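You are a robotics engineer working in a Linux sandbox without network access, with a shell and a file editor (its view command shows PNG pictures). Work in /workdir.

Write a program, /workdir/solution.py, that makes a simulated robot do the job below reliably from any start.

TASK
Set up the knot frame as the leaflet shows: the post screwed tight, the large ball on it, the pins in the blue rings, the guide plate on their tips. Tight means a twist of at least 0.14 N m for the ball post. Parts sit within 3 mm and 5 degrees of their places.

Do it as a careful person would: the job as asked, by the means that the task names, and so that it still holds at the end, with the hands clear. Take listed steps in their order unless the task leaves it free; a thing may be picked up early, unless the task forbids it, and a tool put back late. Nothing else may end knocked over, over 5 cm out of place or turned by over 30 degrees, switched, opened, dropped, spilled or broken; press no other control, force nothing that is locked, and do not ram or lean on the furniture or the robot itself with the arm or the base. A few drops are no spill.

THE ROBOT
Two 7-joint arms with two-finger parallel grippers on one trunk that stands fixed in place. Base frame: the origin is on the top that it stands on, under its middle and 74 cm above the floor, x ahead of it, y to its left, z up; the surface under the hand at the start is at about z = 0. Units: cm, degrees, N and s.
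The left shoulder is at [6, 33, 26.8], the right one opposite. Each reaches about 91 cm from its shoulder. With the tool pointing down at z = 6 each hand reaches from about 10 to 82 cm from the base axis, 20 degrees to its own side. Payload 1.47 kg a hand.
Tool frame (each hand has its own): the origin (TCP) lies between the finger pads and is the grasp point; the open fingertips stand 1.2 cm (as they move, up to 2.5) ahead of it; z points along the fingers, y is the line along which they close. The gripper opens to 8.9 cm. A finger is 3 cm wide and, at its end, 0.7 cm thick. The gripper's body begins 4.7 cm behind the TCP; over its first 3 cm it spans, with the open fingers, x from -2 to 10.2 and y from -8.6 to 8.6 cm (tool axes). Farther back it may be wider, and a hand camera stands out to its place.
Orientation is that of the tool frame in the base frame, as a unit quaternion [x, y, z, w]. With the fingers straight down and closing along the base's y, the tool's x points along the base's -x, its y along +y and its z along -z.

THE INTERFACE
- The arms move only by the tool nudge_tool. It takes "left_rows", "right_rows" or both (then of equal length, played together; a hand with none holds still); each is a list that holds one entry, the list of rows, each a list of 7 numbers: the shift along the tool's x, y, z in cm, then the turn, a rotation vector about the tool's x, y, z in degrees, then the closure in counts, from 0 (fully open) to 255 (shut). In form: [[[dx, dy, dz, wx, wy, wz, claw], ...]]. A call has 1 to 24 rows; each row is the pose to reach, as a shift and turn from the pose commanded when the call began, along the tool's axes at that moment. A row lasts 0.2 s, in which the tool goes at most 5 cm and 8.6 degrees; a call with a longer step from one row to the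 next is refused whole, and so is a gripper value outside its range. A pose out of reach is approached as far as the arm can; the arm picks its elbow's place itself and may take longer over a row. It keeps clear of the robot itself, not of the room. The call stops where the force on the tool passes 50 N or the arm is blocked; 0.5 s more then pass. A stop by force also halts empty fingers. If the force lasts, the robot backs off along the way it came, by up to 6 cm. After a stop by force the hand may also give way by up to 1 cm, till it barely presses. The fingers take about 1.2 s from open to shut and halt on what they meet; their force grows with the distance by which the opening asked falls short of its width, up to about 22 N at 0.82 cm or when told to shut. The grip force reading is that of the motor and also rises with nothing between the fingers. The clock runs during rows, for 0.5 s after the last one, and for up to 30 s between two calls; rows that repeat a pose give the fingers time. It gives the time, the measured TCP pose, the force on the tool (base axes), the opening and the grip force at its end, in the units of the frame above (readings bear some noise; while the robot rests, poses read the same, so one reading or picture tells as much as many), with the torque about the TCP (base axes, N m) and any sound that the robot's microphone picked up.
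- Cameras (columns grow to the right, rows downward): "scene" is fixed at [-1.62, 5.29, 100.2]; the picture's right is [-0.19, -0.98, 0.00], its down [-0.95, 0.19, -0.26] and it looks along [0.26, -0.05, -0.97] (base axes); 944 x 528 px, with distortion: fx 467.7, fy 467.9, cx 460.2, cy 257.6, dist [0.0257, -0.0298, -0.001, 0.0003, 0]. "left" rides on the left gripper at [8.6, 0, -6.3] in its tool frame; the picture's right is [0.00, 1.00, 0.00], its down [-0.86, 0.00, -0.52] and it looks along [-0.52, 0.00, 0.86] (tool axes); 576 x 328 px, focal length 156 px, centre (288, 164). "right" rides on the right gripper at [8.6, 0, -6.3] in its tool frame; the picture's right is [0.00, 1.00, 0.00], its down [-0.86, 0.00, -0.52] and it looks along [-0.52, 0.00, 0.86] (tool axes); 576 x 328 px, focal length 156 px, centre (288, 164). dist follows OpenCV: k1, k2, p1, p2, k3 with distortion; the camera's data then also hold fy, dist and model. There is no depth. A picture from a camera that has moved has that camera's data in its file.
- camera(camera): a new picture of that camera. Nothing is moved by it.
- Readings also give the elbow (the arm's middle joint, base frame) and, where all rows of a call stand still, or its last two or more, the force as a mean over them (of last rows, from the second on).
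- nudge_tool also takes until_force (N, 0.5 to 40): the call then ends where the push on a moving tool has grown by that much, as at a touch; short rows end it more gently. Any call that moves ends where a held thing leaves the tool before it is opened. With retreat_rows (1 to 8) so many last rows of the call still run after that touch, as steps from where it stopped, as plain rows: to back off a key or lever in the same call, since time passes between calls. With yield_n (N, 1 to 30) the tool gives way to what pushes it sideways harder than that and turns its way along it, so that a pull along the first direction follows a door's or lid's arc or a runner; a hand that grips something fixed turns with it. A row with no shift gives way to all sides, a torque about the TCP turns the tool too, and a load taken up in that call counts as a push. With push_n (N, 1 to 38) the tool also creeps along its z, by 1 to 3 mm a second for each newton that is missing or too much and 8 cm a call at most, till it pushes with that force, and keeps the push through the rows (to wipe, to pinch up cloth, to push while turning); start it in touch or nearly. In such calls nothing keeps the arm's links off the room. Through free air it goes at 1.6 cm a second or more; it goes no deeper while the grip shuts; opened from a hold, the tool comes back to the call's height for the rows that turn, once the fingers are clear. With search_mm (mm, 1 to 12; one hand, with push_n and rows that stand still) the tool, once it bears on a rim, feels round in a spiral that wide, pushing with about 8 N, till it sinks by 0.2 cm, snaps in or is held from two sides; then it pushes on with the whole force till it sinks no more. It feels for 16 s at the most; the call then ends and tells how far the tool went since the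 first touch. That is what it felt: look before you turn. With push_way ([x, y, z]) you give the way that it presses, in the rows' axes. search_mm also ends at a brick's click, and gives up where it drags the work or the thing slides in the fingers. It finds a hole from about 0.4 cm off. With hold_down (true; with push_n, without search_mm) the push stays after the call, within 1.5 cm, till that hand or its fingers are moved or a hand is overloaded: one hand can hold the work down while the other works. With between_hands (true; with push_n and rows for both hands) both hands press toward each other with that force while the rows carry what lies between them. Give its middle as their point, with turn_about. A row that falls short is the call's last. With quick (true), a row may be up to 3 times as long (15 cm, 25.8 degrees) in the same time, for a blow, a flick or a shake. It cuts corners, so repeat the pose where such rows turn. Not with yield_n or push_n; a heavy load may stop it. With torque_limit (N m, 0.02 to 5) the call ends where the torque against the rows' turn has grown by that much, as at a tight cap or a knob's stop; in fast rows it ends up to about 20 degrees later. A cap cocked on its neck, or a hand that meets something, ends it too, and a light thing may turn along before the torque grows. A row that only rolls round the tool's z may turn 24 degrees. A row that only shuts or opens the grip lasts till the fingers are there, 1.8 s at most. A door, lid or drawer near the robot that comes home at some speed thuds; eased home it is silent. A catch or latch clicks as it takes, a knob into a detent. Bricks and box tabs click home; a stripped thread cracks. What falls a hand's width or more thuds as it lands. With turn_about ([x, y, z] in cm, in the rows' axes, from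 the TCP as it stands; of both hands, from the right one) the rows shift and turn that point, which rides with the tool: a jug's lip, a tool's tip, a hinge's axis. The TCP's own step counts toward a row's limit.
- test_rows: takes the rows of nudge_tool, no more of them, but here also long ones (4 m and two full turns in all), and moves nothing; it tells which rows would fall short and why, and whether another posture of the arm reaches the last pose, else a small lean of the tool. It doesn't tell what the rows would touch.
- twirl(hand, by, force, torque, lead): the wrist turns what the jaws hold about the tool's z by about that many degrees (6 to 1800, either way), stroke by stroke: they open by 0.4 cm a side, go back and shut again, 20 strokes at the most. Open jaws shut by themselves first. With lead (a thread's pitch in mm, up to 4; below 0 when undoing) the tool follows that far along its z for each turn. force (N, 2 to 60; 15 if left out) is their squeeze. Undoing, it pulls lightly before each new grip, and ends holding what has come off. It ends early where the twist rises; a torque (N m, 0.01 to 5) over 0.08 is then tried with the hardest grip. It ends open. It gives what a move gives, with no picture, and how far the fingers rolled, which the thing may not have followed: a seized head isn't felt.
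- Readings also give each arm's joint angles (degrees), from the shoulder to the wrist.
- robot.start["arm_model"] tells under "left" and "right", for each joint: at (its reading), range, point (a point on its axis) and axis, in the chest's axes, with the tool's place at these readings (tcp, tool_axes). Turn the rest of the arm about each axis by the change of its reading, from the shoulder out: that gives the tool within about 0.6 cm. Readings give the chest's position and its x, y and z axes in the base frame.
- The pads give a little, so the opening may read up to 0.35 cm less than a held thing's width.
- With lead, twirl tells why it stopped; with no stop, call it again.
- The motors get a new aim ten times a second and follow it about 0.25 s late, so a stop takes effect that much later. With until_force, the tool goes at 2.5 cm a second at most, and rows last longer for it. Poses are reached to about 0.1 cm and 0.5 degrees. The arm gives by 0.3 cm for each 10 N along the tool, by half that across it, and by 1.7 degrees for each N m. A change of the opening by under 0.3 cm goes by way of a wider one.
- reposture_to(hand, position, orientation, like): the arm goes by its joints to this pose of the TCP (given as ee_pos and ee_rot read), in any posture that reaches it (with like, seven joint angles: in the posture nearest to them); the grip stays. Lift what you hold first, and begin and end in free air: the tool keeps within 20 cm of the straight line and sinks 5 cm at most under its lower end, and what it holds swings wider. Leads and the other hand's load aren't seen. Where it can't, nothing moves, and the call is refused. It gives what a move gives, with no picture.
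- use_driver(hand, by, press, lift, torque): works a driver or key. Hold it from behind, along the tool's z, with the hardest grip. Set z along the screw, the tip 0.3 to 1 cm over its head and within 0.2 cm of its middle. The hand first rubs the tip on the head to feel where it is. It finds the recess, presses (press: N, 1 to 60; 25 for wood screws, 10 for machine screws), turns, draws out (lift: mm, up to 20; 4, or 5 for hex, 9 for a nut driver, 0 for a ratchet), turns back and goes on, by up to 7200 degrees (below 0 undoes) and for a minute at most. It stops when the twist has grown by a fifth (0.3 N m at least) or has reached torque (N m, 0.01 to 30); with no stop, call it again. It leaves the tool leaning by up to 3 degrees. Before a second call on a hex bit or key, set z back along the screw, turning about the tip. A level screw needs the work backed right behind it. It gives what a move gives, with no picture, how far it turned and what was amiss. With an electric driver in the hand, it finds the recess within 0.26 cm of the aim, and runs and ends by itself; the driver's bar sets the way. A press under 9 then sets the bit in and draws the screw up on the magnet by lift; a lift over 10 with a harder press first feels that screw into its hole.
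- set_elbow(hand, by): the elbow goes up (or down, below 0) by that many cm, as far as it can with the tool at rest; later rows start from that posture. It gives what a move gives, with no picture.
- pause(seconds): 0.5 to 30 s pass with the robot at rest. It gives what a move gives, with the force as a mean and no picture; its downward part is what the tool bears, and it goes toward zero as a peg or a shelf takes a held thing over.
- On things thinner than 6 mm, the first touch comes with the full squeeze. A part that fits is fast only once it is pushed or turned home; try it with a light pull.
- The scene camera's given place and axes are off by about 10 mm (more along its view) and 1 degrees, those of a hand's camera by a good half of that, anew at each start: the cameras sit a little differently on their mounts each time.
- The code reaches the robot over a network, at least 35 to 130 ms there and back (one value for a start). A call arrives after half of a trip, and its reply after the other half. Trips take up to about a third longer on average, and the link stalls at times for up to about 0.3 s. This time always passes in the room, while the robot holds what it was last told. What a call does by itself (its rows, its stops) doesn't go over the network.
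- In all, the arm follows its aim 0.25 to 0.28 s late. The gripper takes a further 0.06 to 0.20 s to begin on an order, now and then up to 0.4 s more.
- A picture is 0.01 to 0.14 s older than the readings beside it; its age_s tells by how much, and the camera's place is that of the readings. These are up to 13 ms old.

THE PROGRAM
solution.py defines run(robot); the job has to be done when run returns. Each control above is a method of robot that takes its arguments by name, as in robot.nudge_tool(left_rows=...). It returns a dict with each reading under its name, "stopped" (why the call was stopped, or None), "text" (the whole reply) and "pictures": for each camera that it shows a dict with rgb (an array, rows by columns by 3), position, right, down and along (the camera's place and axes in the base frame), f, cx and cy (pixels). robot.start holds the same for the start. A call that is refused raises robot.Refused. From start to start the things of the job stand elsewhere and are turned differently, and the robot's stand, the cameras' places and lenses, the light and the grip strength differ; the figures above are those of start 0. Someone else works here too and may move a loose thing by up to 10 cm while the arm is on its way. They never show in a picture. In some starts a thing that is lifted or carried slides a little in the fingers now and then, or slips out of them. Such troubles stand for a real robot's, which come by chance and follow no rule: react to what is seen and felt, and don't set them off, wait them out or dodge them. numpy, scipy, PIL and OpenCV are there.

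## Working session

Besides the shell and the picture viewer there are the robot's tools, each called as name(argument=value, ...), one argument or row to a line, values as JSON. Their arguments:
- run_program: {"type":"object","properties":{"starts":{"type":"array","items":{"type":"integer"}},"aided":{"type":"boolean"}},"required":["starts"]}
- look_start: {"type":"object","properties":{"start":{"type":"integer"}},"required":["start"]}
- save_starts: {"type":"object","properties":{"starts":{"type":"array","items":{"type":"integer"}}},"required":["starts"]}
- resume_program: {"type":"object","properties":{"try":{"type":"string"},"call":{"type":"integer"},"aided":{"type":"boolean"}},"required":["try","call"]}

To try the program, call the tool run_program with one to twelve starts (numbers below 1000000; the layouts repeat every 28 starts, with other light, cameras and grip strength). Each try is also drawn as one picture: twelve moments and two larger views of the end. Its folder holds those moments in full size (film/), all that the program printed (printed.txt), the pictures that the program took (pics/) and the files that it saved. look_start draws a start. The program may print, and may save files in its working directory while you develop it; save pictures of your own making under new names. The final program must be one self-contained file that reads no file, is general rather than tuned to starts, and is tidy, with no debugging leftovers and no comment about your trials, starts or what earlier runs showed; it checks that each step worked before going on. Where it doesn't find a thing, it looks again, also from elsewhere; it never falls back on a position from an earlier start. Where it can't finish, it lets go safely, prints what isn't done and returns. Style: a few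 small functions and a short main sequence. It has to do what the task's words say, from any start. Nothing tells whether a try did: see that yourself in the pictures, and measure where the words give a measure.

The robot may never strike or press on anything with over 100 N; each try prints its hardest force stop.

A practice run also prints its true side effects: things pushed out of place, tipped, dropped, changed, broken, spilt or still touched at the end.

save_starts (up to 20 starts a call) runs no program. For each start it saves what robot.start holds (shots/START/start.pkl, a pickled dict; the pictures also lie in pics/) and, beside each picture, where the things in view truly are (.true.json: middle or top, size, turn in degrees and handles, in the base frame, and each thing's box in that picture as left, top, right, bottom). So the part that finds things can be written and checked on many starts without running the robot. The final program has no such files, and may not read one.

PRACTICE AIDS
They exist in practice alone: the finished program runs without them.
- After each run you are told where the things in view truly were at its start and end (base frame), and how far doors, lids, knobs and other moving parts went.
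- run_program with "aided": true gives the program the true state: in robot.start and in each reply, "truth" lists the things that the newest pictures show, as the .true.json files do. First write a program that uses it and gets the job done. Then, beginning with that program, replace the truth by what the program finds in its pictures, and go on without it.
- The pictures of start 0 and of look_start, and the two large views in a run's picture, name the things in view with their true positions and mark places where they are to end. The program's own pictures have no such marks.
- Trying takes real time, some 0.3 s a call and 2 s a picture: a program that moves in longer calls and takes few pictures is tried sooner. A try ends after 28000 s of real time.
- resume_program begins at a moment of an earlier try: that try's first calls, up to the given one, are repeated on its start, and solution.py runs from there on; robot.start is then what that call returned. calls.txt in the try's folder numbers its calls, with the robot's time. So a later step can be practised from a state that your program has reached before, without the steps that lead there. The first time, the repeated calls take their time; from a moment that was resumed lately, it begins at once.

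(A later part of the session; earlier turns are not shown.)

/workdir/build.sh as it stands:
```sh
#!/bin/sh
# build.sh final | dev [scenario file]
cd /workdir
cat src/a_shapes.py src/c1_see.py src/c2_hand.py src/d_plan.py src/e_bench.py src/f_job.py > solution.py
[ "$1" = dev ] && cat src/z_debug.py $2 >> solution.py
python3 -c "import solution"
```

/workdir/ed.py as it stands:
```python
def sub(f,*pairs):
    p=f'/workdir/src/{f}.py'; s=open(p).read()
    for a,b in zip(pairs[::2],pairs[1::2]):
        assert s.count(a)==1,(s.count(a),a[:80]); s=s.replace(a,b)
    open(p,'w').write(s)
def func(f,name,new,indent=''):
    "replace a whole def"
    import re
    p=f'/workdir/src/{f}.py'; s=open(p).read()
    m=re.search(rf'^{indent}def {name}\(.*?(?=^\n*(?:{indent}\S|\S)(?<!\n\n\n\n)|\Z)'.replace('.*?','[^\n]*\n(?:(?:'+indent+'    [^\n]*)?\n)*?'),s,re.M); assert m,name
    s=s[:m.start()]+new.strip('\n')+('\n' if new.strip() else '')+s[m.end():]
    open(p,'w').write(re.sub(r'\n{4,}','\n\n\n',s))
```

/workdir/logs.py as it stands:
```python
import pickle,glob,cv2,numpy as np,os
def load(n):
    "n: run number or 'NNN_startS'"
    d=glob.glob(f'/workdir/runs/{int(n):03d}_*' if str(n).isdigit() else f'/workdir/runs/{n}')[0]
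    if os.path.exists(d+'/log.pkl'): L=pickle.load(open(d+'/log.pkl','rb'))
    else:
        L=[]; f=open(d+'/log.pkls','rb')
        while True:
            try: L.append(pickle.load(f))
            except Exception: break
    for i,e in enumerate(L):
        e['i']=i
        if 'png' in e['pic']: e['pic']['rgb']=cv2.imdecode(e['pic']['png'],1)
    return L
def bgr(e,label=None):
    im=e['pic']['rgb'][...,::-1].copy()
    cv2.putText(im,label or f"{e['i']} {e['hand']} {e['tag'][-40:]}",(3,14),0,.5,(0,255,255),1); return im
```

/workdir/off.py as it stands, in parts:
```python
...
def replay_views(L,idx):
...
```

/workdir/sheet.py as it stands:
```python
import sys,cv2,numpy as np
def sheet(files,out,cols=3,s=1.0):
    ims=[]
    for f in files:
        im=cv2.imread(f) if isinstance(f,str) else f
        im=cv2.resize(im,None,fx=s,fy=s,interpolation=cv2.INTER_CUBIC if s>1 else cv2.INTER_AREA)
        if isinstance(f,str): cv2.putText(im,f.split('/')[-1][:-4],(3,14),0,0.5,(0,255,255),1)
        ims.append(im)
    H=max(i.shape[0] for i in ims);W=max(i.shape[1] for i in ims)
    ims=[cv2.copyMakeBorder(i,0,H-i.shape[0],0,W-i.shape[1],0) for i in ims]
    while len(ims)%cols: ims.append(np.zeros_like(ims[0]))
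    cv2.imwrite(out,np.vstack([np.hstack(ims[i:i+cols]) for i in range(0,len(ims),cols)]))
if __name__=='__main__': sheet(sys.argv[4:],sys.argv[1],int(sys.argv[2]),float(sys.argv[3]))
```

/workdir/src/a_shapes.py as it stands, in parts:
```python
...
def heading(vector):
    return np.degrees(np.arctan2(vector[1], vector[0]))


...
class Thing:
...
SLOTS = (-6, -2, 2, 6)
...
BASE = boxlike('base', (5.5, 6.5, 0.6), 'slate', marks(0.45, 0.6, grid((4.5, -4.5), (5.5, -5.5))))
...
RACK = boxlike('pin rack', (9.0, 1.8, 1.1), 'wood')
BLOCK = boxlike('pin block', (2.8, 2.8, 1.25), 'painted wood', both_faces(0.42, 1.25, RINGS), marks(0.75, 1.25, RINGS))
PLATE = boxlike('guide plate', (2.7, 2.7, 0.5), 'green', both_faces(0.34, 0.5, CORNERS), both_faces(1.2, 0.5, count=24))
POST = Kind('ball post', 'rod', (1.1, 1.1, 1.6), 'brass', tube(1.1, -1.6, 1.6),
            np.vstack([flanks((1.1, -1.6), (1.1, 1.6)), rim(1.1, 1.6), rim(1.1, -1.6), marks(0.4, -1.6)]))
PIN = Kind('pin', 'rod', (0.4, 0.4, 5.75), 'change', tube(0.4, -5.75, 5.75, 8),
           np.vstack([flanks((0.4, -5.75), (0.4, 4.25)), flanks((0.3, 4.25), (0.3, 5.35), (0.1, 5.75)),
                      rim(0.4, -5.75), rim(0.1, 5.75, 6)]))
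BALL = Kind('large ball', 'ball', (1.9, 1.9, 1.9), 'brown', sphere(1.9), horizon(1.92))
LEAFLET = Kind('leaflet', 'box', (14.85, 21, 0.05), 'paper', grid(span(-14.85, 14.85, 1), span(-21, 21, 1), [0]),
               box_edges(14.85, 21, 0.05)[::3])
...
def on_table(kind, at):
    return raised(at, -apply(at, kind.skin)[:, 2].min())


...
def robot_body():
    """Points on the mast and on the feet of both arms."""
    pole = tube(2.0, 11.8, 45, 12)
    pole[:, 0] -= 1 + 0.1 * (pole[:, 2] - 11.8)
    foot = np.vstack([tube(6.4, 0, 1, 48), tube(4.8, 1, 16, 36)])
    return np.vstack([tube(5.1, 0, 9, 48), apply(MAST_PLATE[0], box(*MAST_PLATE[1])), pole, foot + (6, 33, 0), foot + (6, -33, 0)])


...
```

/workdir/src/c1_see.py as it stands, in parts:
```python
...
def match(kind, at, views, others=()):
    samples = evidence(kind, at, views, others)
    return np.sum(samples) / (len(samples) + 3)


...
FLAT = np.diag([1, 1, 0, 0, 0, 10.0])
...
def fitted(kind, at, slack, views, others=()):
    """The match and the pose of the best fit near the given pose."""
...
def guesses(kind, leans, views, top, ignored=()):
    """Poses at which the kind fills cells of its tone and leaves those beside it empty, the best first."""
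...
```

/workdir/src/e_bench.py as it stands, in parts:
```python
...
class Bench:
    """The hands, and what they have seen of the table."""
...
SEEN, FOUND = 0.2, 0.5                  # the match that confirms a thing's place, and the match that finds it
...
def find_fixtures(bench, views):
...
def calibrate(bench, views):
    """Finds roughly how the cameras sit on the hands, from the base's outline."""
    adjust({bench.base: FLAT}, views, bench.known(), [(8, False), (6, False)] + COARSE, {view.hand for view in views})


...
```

```bash
cd /workdir && cut -c1-190 runs/041_start0/dbg.txt | head -70
```

```text
[315 v12]   locate pin block False [0.12, 0.11, 0.18, 0.09, 0.11, 0.15, 0.21]    2.0s
[315 v12]   locate ball post False [0.26, -0.06]    0.8s
[315 v12]   locate large ball False [0.3, 0.3, -0.07]    0.8s
[315 v12]   locate guide plate False [0.35, 0.3, 0.17, 0.24, 0.33, -0.04]    1.5s
Trouble: the base is nowhere to be seen
[338 v12]   UNWIND right [-119.   47.  158.  133.  -16.   92.   15.] [ 26. -42.  -1. 134.  -0.  88.  -5.] True
[403 v24]   locate ball post False [0.41, 0.31, -0.19]    0.9s
[422 v27]   sighted ball post 1 19.19 -5.13 1.10 t90;
[447 v30]     signs 0.03 0.01 
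[447 v30]   locate ball post True [0.94, 0.54, 0.94, -0.17, 0.94] 19.16 -5.07 1.10 tilt 90 err 0.06 -0.07 0.00 tilt 90.0/89 head 8/95.0 0.4s
[447 v30] SURVEY -0.44 -0.11 0.11 -0.12 -0.45 -0.42 | -0.14 0.55 -1.49 -0.46 0.06 -0.33 |
    base .04 -.02 yaw -.0;  rack .01 -.01 yaw .3; block -.03 -.03 -.02 yaw .1;  post .06 -.07 tilt 9.0/89 head 8/95.0;  ball -.00 .01; plate -.02 .02 yaw .4;
[447 v30] SHOVE ball post 19.16 -5.07 1.10
[466 v30]     stop 20.56 -3.76 4.65 aim 20.51 -3.73 4.39 F [0.4, 0.5, -0.3] gap 0.01 
[474 v30]   shoved True
[488 v33]   sighted ball post 1 14.97 -5.08 1.10 t90;
[502 v36]   locate ball post True [0.94, 0.94, 0.94, -0.14, 0.94] 14.95 -5.06 1.10 tilt 90 err 0.05 -0.06 0.00 tilt 90.0/90 head 10/100.0 0.4s
[516 v39]   confirm3 pin block 0.84 moved 0.03 err -0.04 -0.05 -0.02 yaw -0.1
[516 v39] PICK ball post at 14.95 -5.06 1.10 left yaw 10 lean 0,0 open 4.8 room 1.0 real 146
[530 v40]     signs 0.00 -0.01 
[553 v44]   ease to 36.00 22.00 1.40 yaw 90 lean 0,-1
[557 v44]   ends 0.06 0.05 -0.12
[575 v47]   sighted ball post 1 36.12 22.08 1.10 t90;
[588 v50]     signs 0.03 0.00 
[588 v50]   locate ball post True [0.96, 0.96, 0.96, -0.11, 0.96] 36.07 22.06 1.10 tilt 90 err -0.03 -0.04 0.00 tilt 90.0/90 head 90/-180.0 0.4s
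[604 v53]   confirm3 pin block 0.83 moved 0.02 err -0.05 -0.03 -0.01 yaw 0.1
[604 v53] PICK ball post at 36.07 22.06 1.10 left yaw 90 lean 0,45 open 4.8 room 2.0 real 191
[617 v54]     signs 0.01 0.00 
[621 v55]     signs 0.00 0.00 
[624 v56]     signs 0.00 0.00 
[638 v58]   ease to 23.31 4.03 5.80 yaw -150 lean 0,-45
[645 v58]   ends 0.02 -0.01 0.01
[656 v58]   UNWIND left [ 92. -60. -36. 131. -31. 102.  35.] [ 26. -42.  -0. 134.  -0.  88.  -5.] True
[676 v61] PICK ball post at 23.27 4.01 5.83 left yaw 121 lean -0,-0 open 3.6 room 1.5 real 227
[753 v64]   twirl False None
[799 v64]   twirl True the twist at the wrist rose to the torque asked for
[820 v67]   confirm3 ball post 0.95 moved 0.49 err -0.01 0.01 0.04
[820 v67] PICK large ball at 31.60 15.11 1.90 left yaw 135 lean 0,0 open 6.4 room 1.2 real 301
[844 v72]   ease to 23.31 4.03 8.60 yaw 118 lean -0,-0
[849 v72]     stop 23.32 4.06 10.06 aim 23.31 4.04 9.88 F [0.0, -0.3, -0.1] gap 3.75 
[849 v72]   ends -0.02 0.03 0.03
[871 v75] PICK pin at 21.50 -9.22 6.15 left yaw 150 lean 0,0 open 3.4 room 2.5 real 323
[899 v78]   ease to 21.25 5.97 8.15 yaw 133 lean 0,0
[906 v78]   ends 0.01 -0.03 -0.17
[926 v81] PICK pin at 25.04 -11.08 6.15 left yaw 150 lean 0,0 open 3.4 room 2.5 real 349
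[954 v84]   ease to 21.26 1.97 8.15 yaw 88 lean -0,-0
[959 v84]     stop 21.31 1.99 14.19 aim 21.27 2.07 12.91 F [-0.4, -0.6, -0.6] gap 0.83 
[966 v84]   ends -0.03 -0.01 -0.15
[986 v87] PICK pin at 28.58 -12.94 6.15 left yaw 150 lean 0,0 open 3.4 room 2.5 real 383
[1014 v90]   ease to 25.25 5.97 8.15 yaw 178 lean 0,0
[1022 v90]   ends 0.01 -0.02 -0.10
[1042 v93] PICK pin at 32.12 -14.80 6.15 left yaw 90 lean 0,0 open 3.4 room 3.0 real 411
[1070 v96]   ease to 25.26 1.97 8.15 yaw 88 lean 0,-0
[1078 v96]   ends -0.01 -0.07 -0.18
[1099 v99] PICK guide plate at 10.78 10.82 0.50 left yaw -158 lean -0,-0 open 8.0 room 2.5 real 439
[1124 v104]   ease to 23.25 3.97 11.70 yaw -180 lean -0,0
[1132 v104]     stop 23.29 3.79 13.53 aim 23.20 4.01 13.29 F [-0.2, 0.6, 0.4] gap 5.41 
[1132 v104]   ends 0.09 -0.20 0.09
[1152 v107]   confirm3 guide plate 0.88 moved 0.05 err -0.02 0.04 0.01 yaw -0.3
real 470
```

View /workdir/runs/041_start0/film.png

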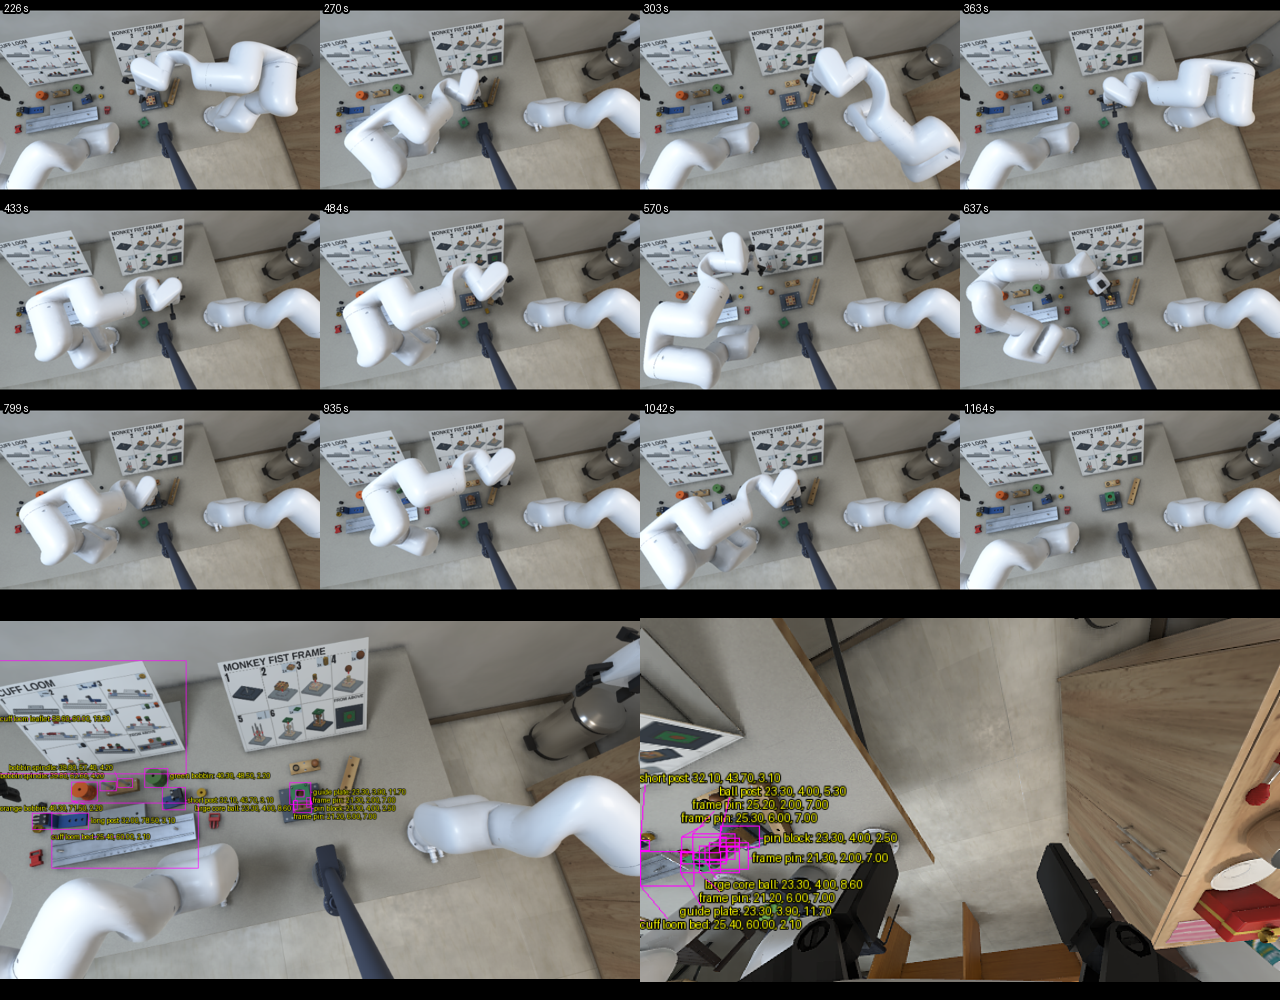

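```bash
cd /workdir && cat > t64.py <<'E'
from off import *
L=load('041_start0')[:24]
true=np.array([23.28,4.0])
V,H=replay_views(L,range(12))
b=Bench.__new__(Bench)
b.fixtures=b.base,b.rack,b.leaflet=Thing(BASE),Thing(RACK),Thing(LEAFLET); b.bulky=b.block,b.post,b.ball,b.plate=Thing(BLOCK),Thing(POST),Thing(BALL),Thing(PLATE)
b.pins=[Thing(PIN) for _ in SLOTS]; b.parts=[*b.bulky,*b.pins]; b.clutter=robot_body(); b.hands=H
def show(t): print(t,np.round(b.base.at[:2,3]-true,2),round(heading(b.base.at[:3,0]),1),round(match(BASE,b.base.at,V),2),[h.mount for h in H])
def cands(views): print('  ',[(round(float(s),2),np.round(a[:2,3]-true,1).tolist(),round(heading(a[:3,0]))) for s,a in (fitted(BASE,on_table(BASE,at),FLAT,views) for at in guesses(BASE,(0,),views,4))])
print([e['hand'][0] for e in L])
cands(V[:3]); find_fixtures(b,V[:3]); show('first')
calibrate(b,V[:6]); show('cal1'); calibrate(b,V); show('cal2')
cands(V); find_fixtures(b,V); show('second'); calibrate(b,V); show('cal3')
E
python3 t64.py
```

```text
['l', 'l', 'l', 'l', 'l', 'l', 'r', 'r', 'r', 'r', 'r', 'r', 'r', 'r', 'r', 'r', 'r', 'r', 'l', 'l', 'l', 'l', 'l', 'l']
   [(0.48, [0.0, 0.4], 0), (0.47, [0.0, 0.4], 0), (0.04, [2.3, 5.1], 62), (0.05, [2.1, 5.7], 62), (0.19, [26.5, -26.7], 55), (0.07, [26.8, -27.7], 38)]
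first [0.   0.38] -0.2 0.24 [array([0., 0., 0., 0., 0., 0.]), array([0., 0., 0., 0., 0., 0.])]
cal1 [0.05 0.05] 0.1 0.53 [array([-0.17,  0.47, -1.63, -0.67,  0.16, -0.37]), array([0., 0., 0., 0., 0., 0.])]
cal2 [0.05 0.05] 0.1 0.88 [array([-0.16,  0.47, -1.63, -0.67,  0.14, -0.36]), array([-0.46, -0.19, -0.01, -0.35, -0.46, -0.34])]
   [(0.07, [-0.7, 40.4], 19), (0.05, [-0.8, 40.3], 34), (0.03, [-1.6, 39.9], 33), (0.13, [1.0, -3.9], 90), (0.02, [-0.8, 36.4], 114), (0.0, [-0.2, 36.6], 118)]
second [ 1.02 -3.91] 90.4 0.13 [array([-0.16,  0.47, -1.63, -0.67,  0.14, -0.36]), array([-0.46, -0.19, -0.01, -0.35, -0.46, -0.34])]
cal3 [ 0.03 -2.11] 89.7 0.39 [array([ 0.18, -0.48, -5.1 , -2.87, -0.66,  0.51]), array([-0.97, -0.83, -3.43, -1.68,  0.59,  0.05])]
```

```bash
cd /workdir && python3 - <<'E'
from ed import sub
sub('e_bench',"""        fits = [fitted(fixture.kind, on_table(fixture.kind, at), FLAT, views) for at in guesses(fixture.kind, (0,), views, 4)]
""","""        starts = guesses(fixture.kind, (0,), views, 4) + [fixture.at] * (not fixture.lost)
        fits = [fitted(fixture.kind, on_table(fixture.kind, at), FLAT, views) for at in starts]
""")
E
python3 t64.py | tail -2
(OMP_NUM_THREADS=1 OPENBLAS_NUM_THREADS=1 python3 t63.py 0 > t63a.txt 2>&1 &
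OMP_NUM_THREADS=1 OPENBLAS_NUM_THREADS=1 python3 t63.py 1 > t63b.txt 2>&1; wait)
for f in t63a.txt t63b.txt; do echo $f $(wc -l < $f); awk '$6>0.1 || $10<0.79 || $11<0.69' $f; done
```

```text
second [0.02 0.03] -0.0 0.88 [array([-0.16,  0.47, -1.63, -0.67,  0.14, -0.36]), array([-0.46, -0.19, -0.01, -0.35, -0.46, -0.34])]
cal3 [0.05 0.05] 0.1 0.88 [array([-0.16,  0.47, -1.63, -0.67,  0.14, -0.36]), array([-0.46, -0.19, -0.01, -0.35, -0.46, -0.34])]
t63a.txt 56
t63b.txt 56
040_start0 10 y0 -90 err 0.59 yaw 88.3 match 0.29 0.47 loose 1 dm 0.00
030_start113 12 y0 89 err 0.53 yaw 88.7 match 0.33 0.37 loose 0 dm 1.52
030_start132 12 y0 90 err 1.50 yaw 90.0 match 0.36 0.43 loose 0 dm 1.80
032_start148 12 y0 90 err 1.66 yaw 88.8 match 0.40 0.28 loose 0 dm 2.27
032_start156 12 y0 89 err 1.62 yaw 89.3 match 0.33 0.33 loose 0 dm 1.92
032_start157 12 y0 -90 err 0.50 yaw 89.7 match 0.34 0.30 loose 0 dm 3.03
032_start164 12 y0 90 err 1.67 yaw 88.9 match 0.37 0.48 loose 0 dm 2.31
034_start173 12 y0 84 err 1.45 yaw -89.6 match 0.36 0.52 loose 0 dm 1.29
034_start175 12 y0 -90 err 1.94 yaw 89.7 match 0.41 0.19 loose 0 dm 3.02
034_start183 12 y0 88 err 1.46 yaw 89.9 match 0.37 0.54 loose 0 dm 1.53
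034_start186 12 y0 89 err 1.56 yaw 89.1 match 0.32 0.45 loose 0 dm 1.25
034_start190 12 y0 -89 err 1.72 yaw 89.1 match 0.36 0.50 loose 0 dm 2.48
036_start11 12 y0 90 err 1.88 yaw 89.4 match 0.31 0.27 loose 0 dm 2.85
039_start10 12 y0 89 err 1.68 yaw -89.8 match 0.40 0.29 loose 0 dm 2.87
039_start15 12 y0 -90 err 1.44 yaw 89.8 match 0.37 0.50 loose 0 dm 1.95
039_start21 12 y0 90 err 1.65 yaw -90.0 match 0.42 0.29 loose 0 dm 3.19
039_start3 12 y0 90 err 1.40 yaw 89.9 match 0.43 0.72 loose 0 dm 0.63
```

```bash
cd /workdir && python3 - <<'E'
from ed import sub
sub('e_bench',"""        starts = guesses(fixture.kind, (0,), views, 4) + [fixture.at] * (not fixture.lost)
""","""        likely = not fixture.lost and match(fixture.kind, fixture.at, views) > FOUND
        starts = guesses(fixture.kind, (0,), views, 4) + [fixture.at] * int(likely)
""")
E
python3 t64.py | tail -2
(OMP_NUM_THREADS=1 OPENBLAS_NUM_THREADS=1 python3 t63.py 0 > t63a.txt 2>&1 &
OMP_NUM_THREADS=1 OPENBLAS_NUM_THREADS=1 python3 t63.py 1 > t63b.txt 2>&1; wait)
for f in t63a.txt t63b.txt; do echo $f $(wc -l < $f); awk '$6>0.1 || $10<0.79 || $11<0.69' $f; done
```

```text
second [0.02 0.03] -0.0 0.88 [array([-0.16,  0.47, -1.63, -0.67,  0.14, -0.36]), array([-0.46, -0.19, -0.01, -0.35, -0.46, -0.34])]
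cal3 [0.05 0.05] 0.1 0.88 [array([-0.16,  0.47, -1.63, -0.67,  0.14, -0.36]), array([-0.46, -0.19, -0.01, -0.35, -0.46, -0.34])]
t63a.txt 56
t63b.txt 56
040_start0 10 y0 -90 err 1.30 yaw -89.8 match 0.28 0.50 loose 0 dm 0.00
032_start157 12 y0 -90 err 1.92 yaw 89.2 match 0.30 0.33 loose 0 dm 3.14
034_start175 12 y0 -90 err 1.94 yaw 89.7 match 0.41 0.19 loose 0 dm 3.02
034_start186 12 y0 89 err 1.56 yaw 89.1 match 0.33 0.45 loose 0 dm 1.25
036_start11 12 y0 90 err 1.88 yaw 89.4 match 0.31 0.27 loose 0 dm 2.85
036_start7 12 y0 88 err 0.06 yaw -0.0 match 0.88 0.33 loose 4 dm 1.04
```

```bash
cd /workdir && ./build.sh final && cp solution.py old/final_b.py && rm -rf old/src10 && cp -r src old/src10 && wc -l solution.py && python3 - <<'E'
import ast,re,collections
s=open('solution.py').read(); t=ast.parse(s)
names=[n.name for n in ast.walk(t) if isinstance(n,(ast.FunctionDef,ast.ClassDef))]+[x.id for n in t.body if isinstance(n,ast.Assign) for g in n.targets for x in ast.walk(g) if isinstance(x,ast.Name)]+[a.asname or a.name for n in t.body if isinstance(n,(ast.Import,ast.ImportFrom)) for a in n.names]
print('unused:',[n for n in set(names) if len(re.findall(r'\b'+n+r'\b',s))<2])
print('longest line',max(map(len,s.splitlines())),'longest def',max((n.end_lineno-n.lineno+1,n.name) for n in ast.walk(t) if isinstance(n,ast.FunctionDef)))
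E
grep -n -i -E "open\(|pickle|truth|debug|print\(|TODO|start [0-9]|trial[s ]" solution.py; md5sum solution.py
```

```text
1596 solution.py
unused: ['run']
longest line 142 longest def (30, 'survey')
532:    trial = Thing(kind, at)
1583:            print('Trouble:', trouble)
1596:        print('Not done:', name)
91a01f2f9d26cc2aa01959a7dc131746  solution.py
```

run_program(
  starts=[212,213,214,215,216,217,218,219,220,221,222,223],
)

```text
start 212: the program ran to its end; ended at 712 s after 349 calls; force stops 0; side effects: none; picture: runs/042_start212/film.png
truly, at the start (base frame, cm): pin block middle [12.8, 5.8, 1.3], turned -68.0 degrees; large core ball middle [32.3, 21.0, 1.9], turned -9.0 degrees; frame pin middle [21.5, -4.2, 6.2], turned 90.0 degrees; frame pin middle [25.0, -6.1, 6.2], turned 90.0 degrees; frame pin middle [28.6, -7.9, 6.2], turned 90.0 degrees; frame pin middle [32.1, -9.8, 6.2], turned 90.0 degrees; ball post middle [23.4, 30.2, 1.6], turned -122.0 degrees; knot frame leaflet middle [50.8, 2.8, 13.3], turned -92.0 degrees; small core ball middle [35.3, 2.1, 2.1], turned 90.0 degrees; spindle cap middle [38.8, 39.0, 0.9], turned -90.0 degrees; thumb nut middle [32.8, 40.0, 0.8], turned -90.0 degrees; red buckle tongue middle [22.9, 37.2, 0.7], turned -10.0 degrees; short post middle [32.1, 48.6, 3.1], turned 96.0 degrees; green bobbin middle [40.3, 53.5, 2.2], turned 90.0 degrees
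truly, at the end (base frame, cm): pin block middle [23.3, 9.0, 2.5], turned -90.0 degrees; large core ball middle [23.3, 9.0, 8.6], turned -25.0 degrees; frame pin middle [21.3, 11.0, 7.0], turned 78.0 degrees; frame pin middle [21.3, 6.9, 7.0], turned 33.0 degrees; frame pin middle [25.3, 11.0, 7.0], turned 121.0 degrees; frame pin middle [25.3, 6.9, 7.0], turned 88.0 degrees; guide plate middle [23.2, 9.0, 11.7], turned -90.0 degrees; ball post middle [23.3, 9.0, 5.3], turned -132.0 degrees; bobbin spindle middle [39.8, 67.6, 4.2], turned 90.0 degrees; cuff loom bed middle [25.4, 65.0, 2.1], turned -90.0 degrees; bobbin spindle middle [39.8, 62.4, 4.2], turned 90.0 degrees; orange bobbin middle [40.3, 76.5, 2.2], turned 90.0 degrees; long post middle [32.0, 83.5, 3.1], turned -95.0 degrees; green bobbin middle [40.3, 53.5, 2.2], turned 90.0 degrees; short post middle [32.1, 48.6, 3.1], turned 96.0 degrees; cuff loom leaflet middle [58.7, 65.0, 13.3], turned -90.0 degrees

start 213: the program ran to its end; ended at 796 s after 395 calls; force stops 0; side effects: none; picture: runs/042_start213/film.png
truly, at the start (base frame, cm): pin block middle [7.9, 9.8, 1.3], turned 136.0 degrees; large core ball middle [20.7, -23.9, 1.9], turned 104.0 degrees; frame pin middle [21.5, -19.2, 6.2], turned 90.0 degrees; frame pin middle [25.0, -21.1, 6.2], turned 90.0 degrees; frame pin middle [28.6, -22.9, 6.2], turned 90.0 degrees; frame pin middle [32.1, -24.8, 6.2], turned 90.0 degrees; guide plate middle [12.2, -12.1, 0.5], turned 34.0 degrees; ball post middle [27.0, 12.2, 1.6], turned 57.0 degrees; knot frame leaflet middle [56.0, 0.7, 13.3], turned -90.0 degrees; small core ball middle [35.3, -12.9, 2.1], turned 90.0 degrees; spindle cap middle [38.8, 24.0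, 0.9], turned -90.0 degrees; thumb nut middle [32.8, 25.0, 0.8], turned -90.0 degrees; red buckle tongue middle [22.9, 22.2, 0.7], turned -10.0 degrees
truly, at the end (base frame, cm): pin block middle [23.3, -6.0, 2.5], turned 90.0 degrees; large core ball middle [23.3, -6.0, 8.6], turned 111.0 degrees; frame pin middle [21.3, -4.0, 7.0], turned 168.0 degrees; frame pin middle [21.3, -8.0, 7.0], turned -147.0 degrees; frame pin middle [25.3, -4.0, 7.0], turned 123.0 degrees; frame pin middle [25.3, -8.0, 7.0], turned 133.0 degrees; guide plate middle [23.3, -5.9, 11.7], turned -90.0 degrees; ball post middle [23.3, -6.0, 5.3], turned 40.0 degrees; orange bobbin middle [40.3, 61.5, 2.2], turned 90.0 degrees; cuff loom bed middle [25.4, 50.0, 2.1], turned -90.0 degrees
Trouble: the ball post does not lie as it did

start 214: the program ran to its end; ended at 957 s after 477 calls; force stops 0; side effects: none; picture: runs/042_start214/film.png
truly, at the start (base frame, cm): pin block middle [12.1, 14.6, 1.3], turned 37.0 degrees; large core ball middle [11.9, 0.3, 1.9], turned 54.0 degrees; frame pin middle [21.5, -14.2, 6.2], turned 90.0 degrees; frame pin middle [25.0, -16.1, 6.2], turned 90.0 degrees; frame pin middle [28.6, -17.9, 6.2], turned 90.0 degrees; frame pin middle [32.1, -19.8, 6.2], turned 90.0 degrees; guide plate middle [23.6, 19.1, 0.5], turned 173.0 degrees; ball post middle [15.8, -17.0, 1.6], turned 34.0 degrees; knot frame leaflet middle [54.8, -7.8, 13.3], turned -82.0 degrees; small core ball middle [35.3, -7.9, 2.1], turned 90.0 degrees; spindle cap middle [38.8, 29.0, 0.9], turned -90.0 degrees; thumb nut middle [32.8, 30.0, 0.8], turned -90.0 degrees; red buckle tongue middle [22.9, 27.2, 0.7], turned -10.0 degrees; short post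 middle [32.1, 38.7, 3.1], turned 96.0 degrees; green bobbin middle [40.3, 43.5, 2.2], turned 90.0 degrees
truly, at the end (base frame, cm): pin block middle [23.3, -1.0, 2.5], turned 0.0 degrees; large core ball middle [23.3, -1.0, 8.6], turned 91.0 degrees; frame pin middle [21.3, -3.0, 7.0], turned 167.0 degrees; frame pin middle [21.3, 1.0, 7.0], turned -147.0 degrees; frame pin middle [25.3, -3.0, 7.0], turned 123.0 degrees; frame pin middle [25.3, 1.0, 7.0], turned 121.0 degrees; guide plate middle [23.3, -1.0, 11.7], turned 180.0 degrees; ball post middle [23.3, -1.0, 5.3], turned -28.0 degrees; bobbin spindle middle [39.8, 57.6, 4.2], turned 90.0 degrees; cuff loom bed middle [25.4, 55.0, 2.1], turned -90.0 degrees; bobbin spindle middle [39.8, 52.4, 4.2], turned 90.0 degrees; cuff loom leaflet middle [58.6, 55.0, 13.3], turned -90.0 degrees; green bobbin middle [40.3, 43.5, 2.2], turned 90.0 degrees
Trouble: the ball post is not in the fingers

start 215: the program ran to its end; ended at 687 s after 336 calls; force stops 0; side effects: none; picture: runs/042_start215/film.png
truly, at the start (base frame, cm): pin block middle [18.5, 14.0, 1.3], turned -165.0 degrees; large core ball middle [38.5, -16.9, 1.9], turned -76.0 degrees; frame pin middle [21.5, -14.2, 6.2], turned 90.0 degrees; frame pin middle [25.0, -16.1, 6.2], turned 90.0 degrees; frame pin middle [28.6, -17.9, 6.2], turned 90.0 degrees; frame pin middle [32.1, -19.8, 6.2], turned 90.0 degrees; guide plate middle [12.5, -6.9, 0.5], turned 17.0 degrees; ball post middle [41.1, 15.9, 1.6], turned 5.0 degrees; knot frame leaflet middle [55.5, 7.2, 13.3], turned -94.0 degrees; small core ball middle [35.3, -7.9, 2.1], turned 90.0 degrees; spindle cap middle [38.8, 29.0, 0.9], turned -90.0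 degrees; thumb nut middle [32.8, 30.0, 0.8], turned -90.0 degrees; red buckle tongue middle [22.9, 27.2, 0.7], turned -10.0 degrees; short post middle [32.1, 38.7, 3.1], turned 96.0 degrees
truly, at the end (base frame, cm): pin block middle [23.3, -1.0, 2.5], turned 180.0 degrees; large core ball middle [23.3, -1.0, 8.6], turned -76.0 degrees; frame pin middle [21.3, -3.0, 7.0], turned 168.0 degrees; frame pin middle [21.3, 1.0, 7.0], turned -147.0 degrees; frame pin middle [25.3, -3.0, 7.0], turned 123.0 degrees; frame pin middle [25.3, 1.0, 7.0], turned 123.0 degrees; guide plate middle [23.3, -0.9, 11.7], turned 0.0 degrees; ball post middle [23.3, -1.0, 5.3], turned -74.0 degrees; long post middle [32.0, 73.5, 3.1], turned -95.0 degrees; orange bobbin middle [40.3, 66.5, 2.2], turned 90.0 degrees; bobbin spindle middle [39.8, 57.6, 4.2], turned 90.0 degrees; cuff loom bed middle [25.4, 55.0, 2.1], turned -90.0 degrees; bobbin spindle middle [39.8, 52.4, 4.2], turned 90.0 degrees; cuff loom leaflet middle [58.6, 55.0, 13.3], turned -90.0 degrees; green bobbin middle [40.3, 43.5, 2.2], turned 90.0 degrees

start 216: the program ran to its end; ended at 716 s after 345 calls; force stops 0; side effects: none; picture: runs/042_start216/film.png
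truly, at the start (base frame, cm): pin block middle [10.7, 16.3, 1.3], turned -50.0 degrees; large core ball middle [47.0, -19.2, 1.9], turned 108.0 degrees; frame pin middle [26.5, -9.2, 6.2], turned 90.0 degrees; frame pin middle [30.0, -11.1, 6.2], turned 90.0 degrees; frame pin middle [33.6, -12.9, 6.2], turned 90.0 degrees; frame pin middle [37.1, -14.8, 6.2], turned 90.0 degrees; guide plate middle [38.5, 21.5, 0.5], turned -171.0 degrees; ball post middle [20.0, -6.1, 1.6], turned -5.0 degrees; small core ball middle [40.3, -2.9, 2.1], turned 90.0 degrees; knot frame leaflet middle [59.5, 7.3, 13.3], turned -98.0 degrees; red buckle tongue middle [27.9, 32.2, 0.7], turned -10.0 degrees; thumb nut middle [37.8, 35.0, 0.8], turned -90.0 degrees; spindle cap middle [43.8, 34.0, 0.9], turned -90.0 degrees; short post middle [37.1, 43.6, 3.1], turned 96.0 degrees
truly, at the end (base frame, cm): pin block middle [28.3, 4.0, 2.5], turned 0.0 degrees; large core ball middle [28.3, 4.0, 8.6], turned 81.0 degrees; frame pin middle [26.3, 6.0, 7.0], turned 168.0 degrees; frame pin middle [26.3, 2.0, 7.0], turned -147.0 degrees; frame pin middle [30.3, 6.0, 7.0], turned 123.0 degrees; frame pin middle [30.3, 2.0, 7.0], turned 124.0 degrees; guide plate middle [28.3, 4.0, 11.7], turned 180.0 degrees; ball post middle [28.3, 4.0, 5.3], turned -30.0 degrees; cuff loom bed middle [30.4, 60.0, 2.1], turned -90.0 degrees; long post middle [37.0, 78.5, 3.1], turned -95.0 degrees; bobbin spindle middle [44.8, 62.6, 4.2], turned 90.0 degrees; orange bobbin middle [45.3, 71.5, 2.2], turned 90.0 degrees; bobbin spindle middle [44.8, 57.4, 4.2], turned 90.0 degrees; green bobbin middle [45.3, 48.5, 2.2], turned 90.0 degrees; short post middle [37.1, 43.6, 3.1], turned 96.0 degrees

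start 217: the program ran to its end; ended at 826 s after 390 calls; force stops 0; side effects: none; picture: runs/042_start217/film.png
truly, at the start (base frame, cm): pin block middle [23.7, 22.9, 1.3], turned 132.0 degrees; large core ball middle [13.7, 0.8, 1.9], turned -96.0 degrees; frame pin middle [26.5, -9.2, 6.2], turned 90.0 degrees; frame pin middle [30.0, -11.0, 6.2], turned 90.0 degrees; frame pin middle [33.6, -12.9, 6.2], turned 90.0 degrees; frame pin middle [37.1, -14.8, 6.2], turned 90.0 degrees; guide plate middle [39.4, 15.6, 0.5], turned 34.0 degrees; ball post middle [40.9, -22.4, 1.6], turned 58.0 degrees; small core ball middle [40.3, -2.9, 2.1], turned 90.0 degrees; spindle cap middle [43.8, 34.0, 0.9], turned -90.0 degrees; knot frame leaflet middle [58.3, -3.0, 13.3], turned -85.0 degrees; thumb nut middle [37.8, 35.0, 0.8], turned -90.0 degrees; red buckle tongue middle [27.9, 32.2, 0.7], turned -10.0 degrees; short post middle [37.1, 43.7, 3.1], turned 96.0 degrees; green bobbin middle [45.3, 48.5, 2.2], turned 90.0 degrees
truly, at the end (base frame, cm): pin block middle [28.3, 4.0, 2.5], turned 180.0 degrees; large core ball middle [28.3, 4.0, 8.6], turned -44.0 degrees; frame pin middle [26.3, 2.0, 7.0], turned 167.0 degrees; frame pin middle [26.4, 6.1, 7.0], turned -148.0 degrees; frame pin middle [30.3, 2.0, 7.0], turned 124.0 degrees; frame pin middle [30.3, 6.0, 7.0], turned 124.0 degrees; guide plate middle [28.4, 4.1, 11.7], turned 0.0 degrees; ball post middle [28.3, 4.0, 5.3], turned 150.0 degrees; cuff loom bed middle [30.4, 60.0, 2.1], turned -90.0 degrees; long post middle [37.0, 78.5, 3.1], turned -95.0 degrees; bobbin spindle middle [44.8, 62.6, 4.2], turned 90.0 degrees; orange bobbin middle [45.3, 71.5, 2.2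], turned 90.0 degrees; bobbin spindle middle [44.8, 57.4, 4.2], turned 90.0 degrees; green bobbin middle [45.3, 48.5, 2.2], turned 90.0 degrees; short post middle [37.1, 43.7, 3.1], turned 96.0 degrees
Trouble: the pin block does not lie as it did

start 218: the program ran to its end; ended at 773 s after 392 calls; force stops 0; side effects: none; picture: runs/042_start218/film.png
truly, at the start (base frame, cm): pin block middle [17.4, 11.0, 1.3], turned -111.0 degrees; large core ball middle [29.6, 16.2, 1.9], turned 175.0 degrees; frame pin middle [16.5, -19.2, 6.2], turned 90.0 degrees; frame pin middle [20.0, -21.1, 6.2], turned 90.0 degrees; frame pin middle [23.6, -22.9, 6.2], turned 90.0 degrees; frame pin middle [27.1, -24.8, 6.2], turned 90.0 degrees; guide plate middle [5.0, -12.5, 0.5], turned 97.0 degrees; ball post middle [2.7, 7.5, 1.6], turned -95.0 degrees; knot frame leaflet middle [50.5, -3.8, 13.3], turned -100.0 degrees; small core ball middle [30.3, -12.9, 2.1], turned 90.0 degrees; spindle cap middle [33.8, 24.0, 0.9], turned -90.0 degrees; thumb nut middle [27.8, 25.0, 0.8], turned -90.0 degrees
truly, at the end (base frame, cm): pin block middle [18.3, -6.0, 2.5], turned -90.0 degrees; large core ball middle [18.3, -6.0, 8.6], turned 143.0 degrees; frame pin middle [16.3, -4.1, 7.0], turned -178.0 degrees; frame pin middle [16.3, -8.0, 7.0], turned -148.0 degrees; frame pin middle [20.3, -4.0, 7.0], turned 122.0 degrees; frame pin middle [20.3, -8.0, 7.0], turned 132.0 degrees; guide plate middle [18.3, -6.1, 11.7], turned 90.0 degrees; ball post middle [18.3, -6.0, 5.3], turned -151.0 degrees; long post middle [27.0, 68.5, 3.1], turned -95.0 degrees; orange bobbin middle [35.3, 61.5, 2.2], turned 90.0 degrees; bobbin spindle middle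 [34.8, 52.6, 4.2], turned 90.0 degrees; bobbin spindle middle [34.8, 47.4, 4.2], turned 90.0 degrees; cuff loom bed middle [20.4, 50.0, 2.1], turned -90.0 degrees; cuff loom leaflet middle [53.7, 50.0, 13.3], turned -90.0 degrees
Trouble: the pin block does not lie as it did

start 219: the program ran to its end; ended at 1027 s after 583 calls; force stops 0; side effects: none; picture: runs/042_start219/film.png
truly, at the start (base frame, cm): pin block middle [5.6, -17.7, 1.3], turned -78.0 degrees; large core ball middle [18.6, -6.1, 3.1], turned 35.0 degrees; frame pin middle [16.5, -14.2, 6.2], turned 90.0 degrees; frame pin middle [20.0, -16.1, 6.2], turned 90.0 degrees; frame pin middle [23.6, -17.9, 6.2], turned 90.0 degrees; frame pin middle [27.1, -19.8, 6.2], turned 90.0 degrees; guide plate middle [20.1, 13.7, 0.5], turned 158.0 degrees; ball post middle [17.0, -28.2, 1.6], turned 73.0 degrees; knot frame leaflet middle [50.2, 3.2, 13.3], turned -100.0 degrees; small core ball middle [30.3, -7.9, 2.1], turned 90.0 degrees
truly, at the end (base frame, cm): pin block middle [18.3, -1.0, 2.5], turned -90.0 degrees; large core ball middle [18.3, -1.0, 8.6], turned -27.0 degrees; frame pin middle [16.3, -3.0, 7.0], turned 33.0 degrees; frame pin middle [16.3, 1.0, 7.0], turned -148.0 degrees; frame pin middle [20.3, -3.0, 7.0], turned 124.0 degrees; frame pin middle [20.3, 1.0, 7.0], turned 133.0 degrees; guide plate middle [18.3, -0.9, 11.7], turned 180.0 degrees; ball post middle [18.3, -1.0, 5.3], turned 111.0 degrees; long post middle [27.0, 73.5, 3.1], turned -95.0 degrees; orange bobbin middle [35.3, 66.5, 2.2], turned 90.0 degrees; bobbin spindle middle [34.8, 57.6, 4.2], turned 90.0 degrees; bobbin spindle middle [34.8, 52.4, 4.2], turned 90.0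 degrees; cuff loom bed middle [20.4, 55.0, 2.1], turned -90.0 degrees; cuff loom leaflet middle [53.7, 55.0, 13.3], turned -90.0 degrees; green bobbin middle [35.3, 43.5, 2.2], turned 90.0 degrees

start 220: the program ran to its end; ended at 703 s after 339 calls; force stops 0; side effects: none; picture: runs/042_start220/film.png
truly, at the start (base frame, cm): pin block middle [14.9, 6.6, 1.3], turned 121.0 degrees; large core ball middle [25.6, -3.9, 1.9], turned 114.0 degrees; frame pin middle [16.5, -19.2, 6.2], turned 90.0 degrees; frame pin middle [20.0, -21.1, 6.2], turned 90.0 degrees; frame pin middle [23.6, -22.9, 6.2], turned 90.0 degrees; frame pin middle [27.1, -24.8, 6.2], turned 90.0 degrees; guide plate middle [27.0, 8.8, 0.5], turned -75.0 degrees; ball post middle [8.6, -0.5, 1.6], turned -67.0 degrees; knot frame leaflet middle [45.3, -10.1, 13.3], turned -89.0 degrees; small core ball middle [30.3, -12.9, 2.1], turned 90.0 degrees; spindle cap middle [33.8, 24.0, 0.9], turned -90.0 degrees; thumb nut middle [27.8, 25.0, 0.8], turned -90.0 degrees; red buckle tongue middle [17.9, 22.2, 0.7], turned -10.0 degrees
truly, at the end (base frame, cm): pin block middle [18.3, -6.0, 2.5], turned 90.0 degrees; large core ball middle [18.3, -6.0, 8.6], turned 27.0 degrees; frame pin middle [16.3, -8.0, 7.0], turned 180.0 degrees; frame pin middle [16.3, -4.0, 7.0], turned -147.0 degrees; frame pin middle [20.3, -8.0, 7.0], turned 122.0 degrees; frame pin middle [20.3, -4.0, 7.0], turned 132.0 degrees; guide plate middle [18.3, -6.1, 11.7], turned -90.0 degrees; ball post middle [18.3, -6.0, 5.3], turned -27.0 degrees; cuff loom bed middle [20.4, 50.0, 2.1], turned -90.0 degrees; cuff loom leaflet middle [53.7, 50.0, 13.3], turned -90.0 degrees

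start 221: the program ran to its end; ended at 738 s after 363 calls; force stops 0; side effects: none; picture: runs/042_start221/film.png
truly, at the start (base frame, cm): pin block middle [14.2, 8.3, 1.3], turned -121.0 degrees; large core ball middle [8.7, -1.4, 1.9], turned -76.0 degrees; frame pin middle [26.5, -9.2, 6.2], turned 90.0 degrees; frame pin middle [30.0, -11.0, 6.2], turned 90.0 degrees; frame pin middle [33.6, -12.9, 6.2], turned 90.0 degrees; frame pin middle [37.1, -14.8, 6.2], turned 90.0 degrees; guide plate middle [37.2, 21.3, 0.5], turned 52.0 degrees; ball post middle [35.2, -7.3, 1.6], turned 88.0 degrees; knot frame leaflet middle [53.6, -5.5, 13.3], turned -91.0 degrees; small core ball middle [40.3, -2.9, 2.1], turned 90.0 degrees; red buckle tongue middle [27.9, 32.2, 0.7], turned -10.0 degrees; thumb nut middle [37.8, 35.0, 0.8], turned -90.0 degrees; spindle cap middle [43.8, 34.0, 0.9], turned -90.0 degrees; short post middle [37.1, 43.7, 3.1], turned 96.0 degrees
truly, at the end (base frame, cm): pin block middle [28.3, 4.0, 2.5], turned -180.0 degrees; large core ball middle [28.3, 4.0, 8.6], turned -103.0 degrees; frame pin middle [26.3, 6.1, 7.0], turned 167.0 degrees; frame pin middle [26.3, 2.0, 7.0], turned -148.0 degrees; frame pin middle [30.3, 6.1, 7.0], turned 122.0 degrees; frame pin middle [30.3, 2.1, 7.0], turned 122.0 degrees; guide plate middle [28.3, 4.1, 11.7], turned 0.0 degrees; ball post middle [28.3, 4.0, 5.3], turned -132.0 degrees; cuff loom bed middle [30.4, 60.0, 2.1], turned -90.0 degrees; short post middle [37.1, 43.7, 3.1], turned 96.0 degrees

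start 222: the program ran to its end; ended at 1043 s after 507 calls; force stops 0; side effects: none; picture: runs/042_start222/film.png
truly, at the start (base frame, cm): pin block middle [16.2, 2.1, 1.3], turned -37.0 degrees; large core ball middle [37.7, -15.7, 1.9], turned 109.0 degrees; frame pin middle [26.5, -14.2, 6.2], turned 90.0 degrees; frame pin middle [30.0, -16.0, 6.2], turned 90.0 degrees; frame pin middle [33.6, -17.9, 6.2], turned 90.0 degrees; frame pin middle [37.1, -19.8, 6.2], turned 90.0 degrees; guide plate middle [27.0, 19.3, 0.5], turned 64.0 degrees; ball post middle [17.5, -10.6, 1.6], turned 50.0 degrees; spindle cap middle [43.8, 29.0, 0.9], turned -90.0 degrees; thumb nut middle [37.8, 30.0, 0.8], turned -90.0 degrees; red buckle tongue middle [27.9, 27.2, 0.7], turned -10.0 degrees; small core ball middle [40.3, -7.9, 2.1], turned 90.0 degrees; short post middle [37.1, 38.7, 3.1], turned 96.0 degrees; knot frame leaflet middle [59.1, -7.7, 13.3], turned -94.0 degrees; green bobbin middle [45.3, 43.5, 2.2], turned 90.0 degrees; bobbin spindle middle [44.8, 52.4, 4.2], turned 90.0 degrees
truly, at the end (base frame, cm): pin block middle [28.3, -1.0, 2.5], turned -90.0 degrees; large core ball middle [28.3, -1.0, 8.6], turned -87.0 degrees; frame pin middle [26.3, -3.0, 7.0], turned 167.0 degrees; frame pin middle [26.3, 1.0, 7.0], turned -148.0 degrees; frame pin middle [30.3, -3.0, 7.0], turned 123.0 degrees; frame pin middle [30.3, 1.1, 7.0], turned 123.0 degrees; guide plate middle [28.3, -1.0, 11.7], turned 90.0 degrees; ball post middle [28.3, -1.0, 5.3], turned 67.0 degrees; cuff loom bed middle [30.4, 55.0, 2.1], turned -90.0 degrees
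Trouble: the end of the pin is not to be felt

start 223: the program ran to its end; ended at 739 s after 348 calls; force stops 0; side effects: none; picture: runs/042_start223/film.png
truly, at the start (base frame, cm): pin block middle [11.9, 20.7, 1.3], turned 1.0 degrees; large core ball middle [13.8, 3.8, 1.9], turned 99.0 degrees; frame pin middle [21.5, -14.2, 6.2], turned 90.0 degrees; frame pin middle [25.0, -16.1, 6.2], turned 90.0 degrees; frame pin middle [28.6, -17.9, 6.2], turned 90.0 degrees; frame pin middle [32.1, -19.8, 6.2], turned 90.0 degrees; guide plate middle [34.4, 14.2, 0.5], turned -112.0 degrees; ball post middle [37.0, -26.5, 1.6], turned 168.0 degrees; knot frame leaflet middle [50.9, -3.2, 13.3], turned -92.0 degrees; small core ball middle [35.3, -7.9, 2.1], turned 90.0 degrees; spindle cap middle [38.8, 29.0, 0.9], turned -90.0 degrees; thumb nut middle [32.8, 30.0, 0.8], turned -90.0 degrees; short post middle [32.1, 38.7, 3.1], turned 96.0 degrees; red buckle tongue middle [22.9, 27.2, 0.7], turned -10.0 degrees; green bobbin middle [40.3, 43.5, 2.2], turned 90.0 degrees; bobbin spindle middle [39.8, 52.4, 4.2], turned 90.0 degrees
truly, at the end (base frame, cm): pin block middle [23.3, -1.0, 2.5], turned 90.0 degrees; large core ball middle [23.3, -1.0, 8.6], turned 23.0 degrees; frame pin middle [21.3, -3.0, 7.0], turned 168.0 degrees; frame pin middle [21.3, 1.0, 7.0], turned -147.0 degrees; frame pin middle [25.3, -3.0, 7.0], turned 122.0 degrees; frame pin middle [25.3, 1.0, 7.0], turned 123.0 degrees; guide plate middle [23.3, -1.0, 11.7], turned 180.0 degrees; ball post middle [23.3, -1.0, 5.3], turned -148.0 degrees; cuff loom bed middle [25.4, 55.0, 2.1], turned -90.0 degrees; bobbin spindle middle [39.8, 52.4, 4.2],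 turned 90.0 degrees; cuff loom leaflet middle [58.6, 55.0, 13.3], turned -90.0 degrees; green bobbin middle [40.3, 43.5, 2.2], turned 90.0 degrees
```

```bash
cd /workdir && md5sum solution.py && ls runs/042_start222 runs/042_start222/film && for s in $(seq 212 223); do echo "$s twirls $(grep -c twirl runs/042_start$s/calls.txt) | $(cat runs/042_start$s/printed.txt 2>/dev/null | tr '\n' ';')"; done; grep twirl runs/042_start222/calls.txt
```

```text
91a01f2f9d26cc2aa01959a7dc131746  solution.py
runs/042_start222:
calls.txt
film
film.png
pics
printed.txt
solution.py

runs/042_start222/film:
00_0s.png
01_22s.png
02_66s.png
03_96s.png
04_141s.png
05_181s.png
06_348s.png
07_435s.png
08_606s.png
09_752s.png
10_980s.png
11_1043s.png
212 twirls 2 | 
213 twirls 2 | Trouble: the ball post does not lie as it did;
214 twirls 2 | Trouble: the ball post is not in the fingers;
215 twirls 2 | 
216 twirls 2 | 
217 twirls 2 | Trouble: the pin block does not lie as it did;
218 twirls 2 | Trouble: the pin block does not lie as it did;
219 twirls 2 | 
220 twirls 2 | 
221 twirls 2 | 
222 twirls 2 | Trouble: the end of the pin is not to be felt;
223 twirls 2 | 
123 283.0 s twirl
124 326.8 s twirl
```

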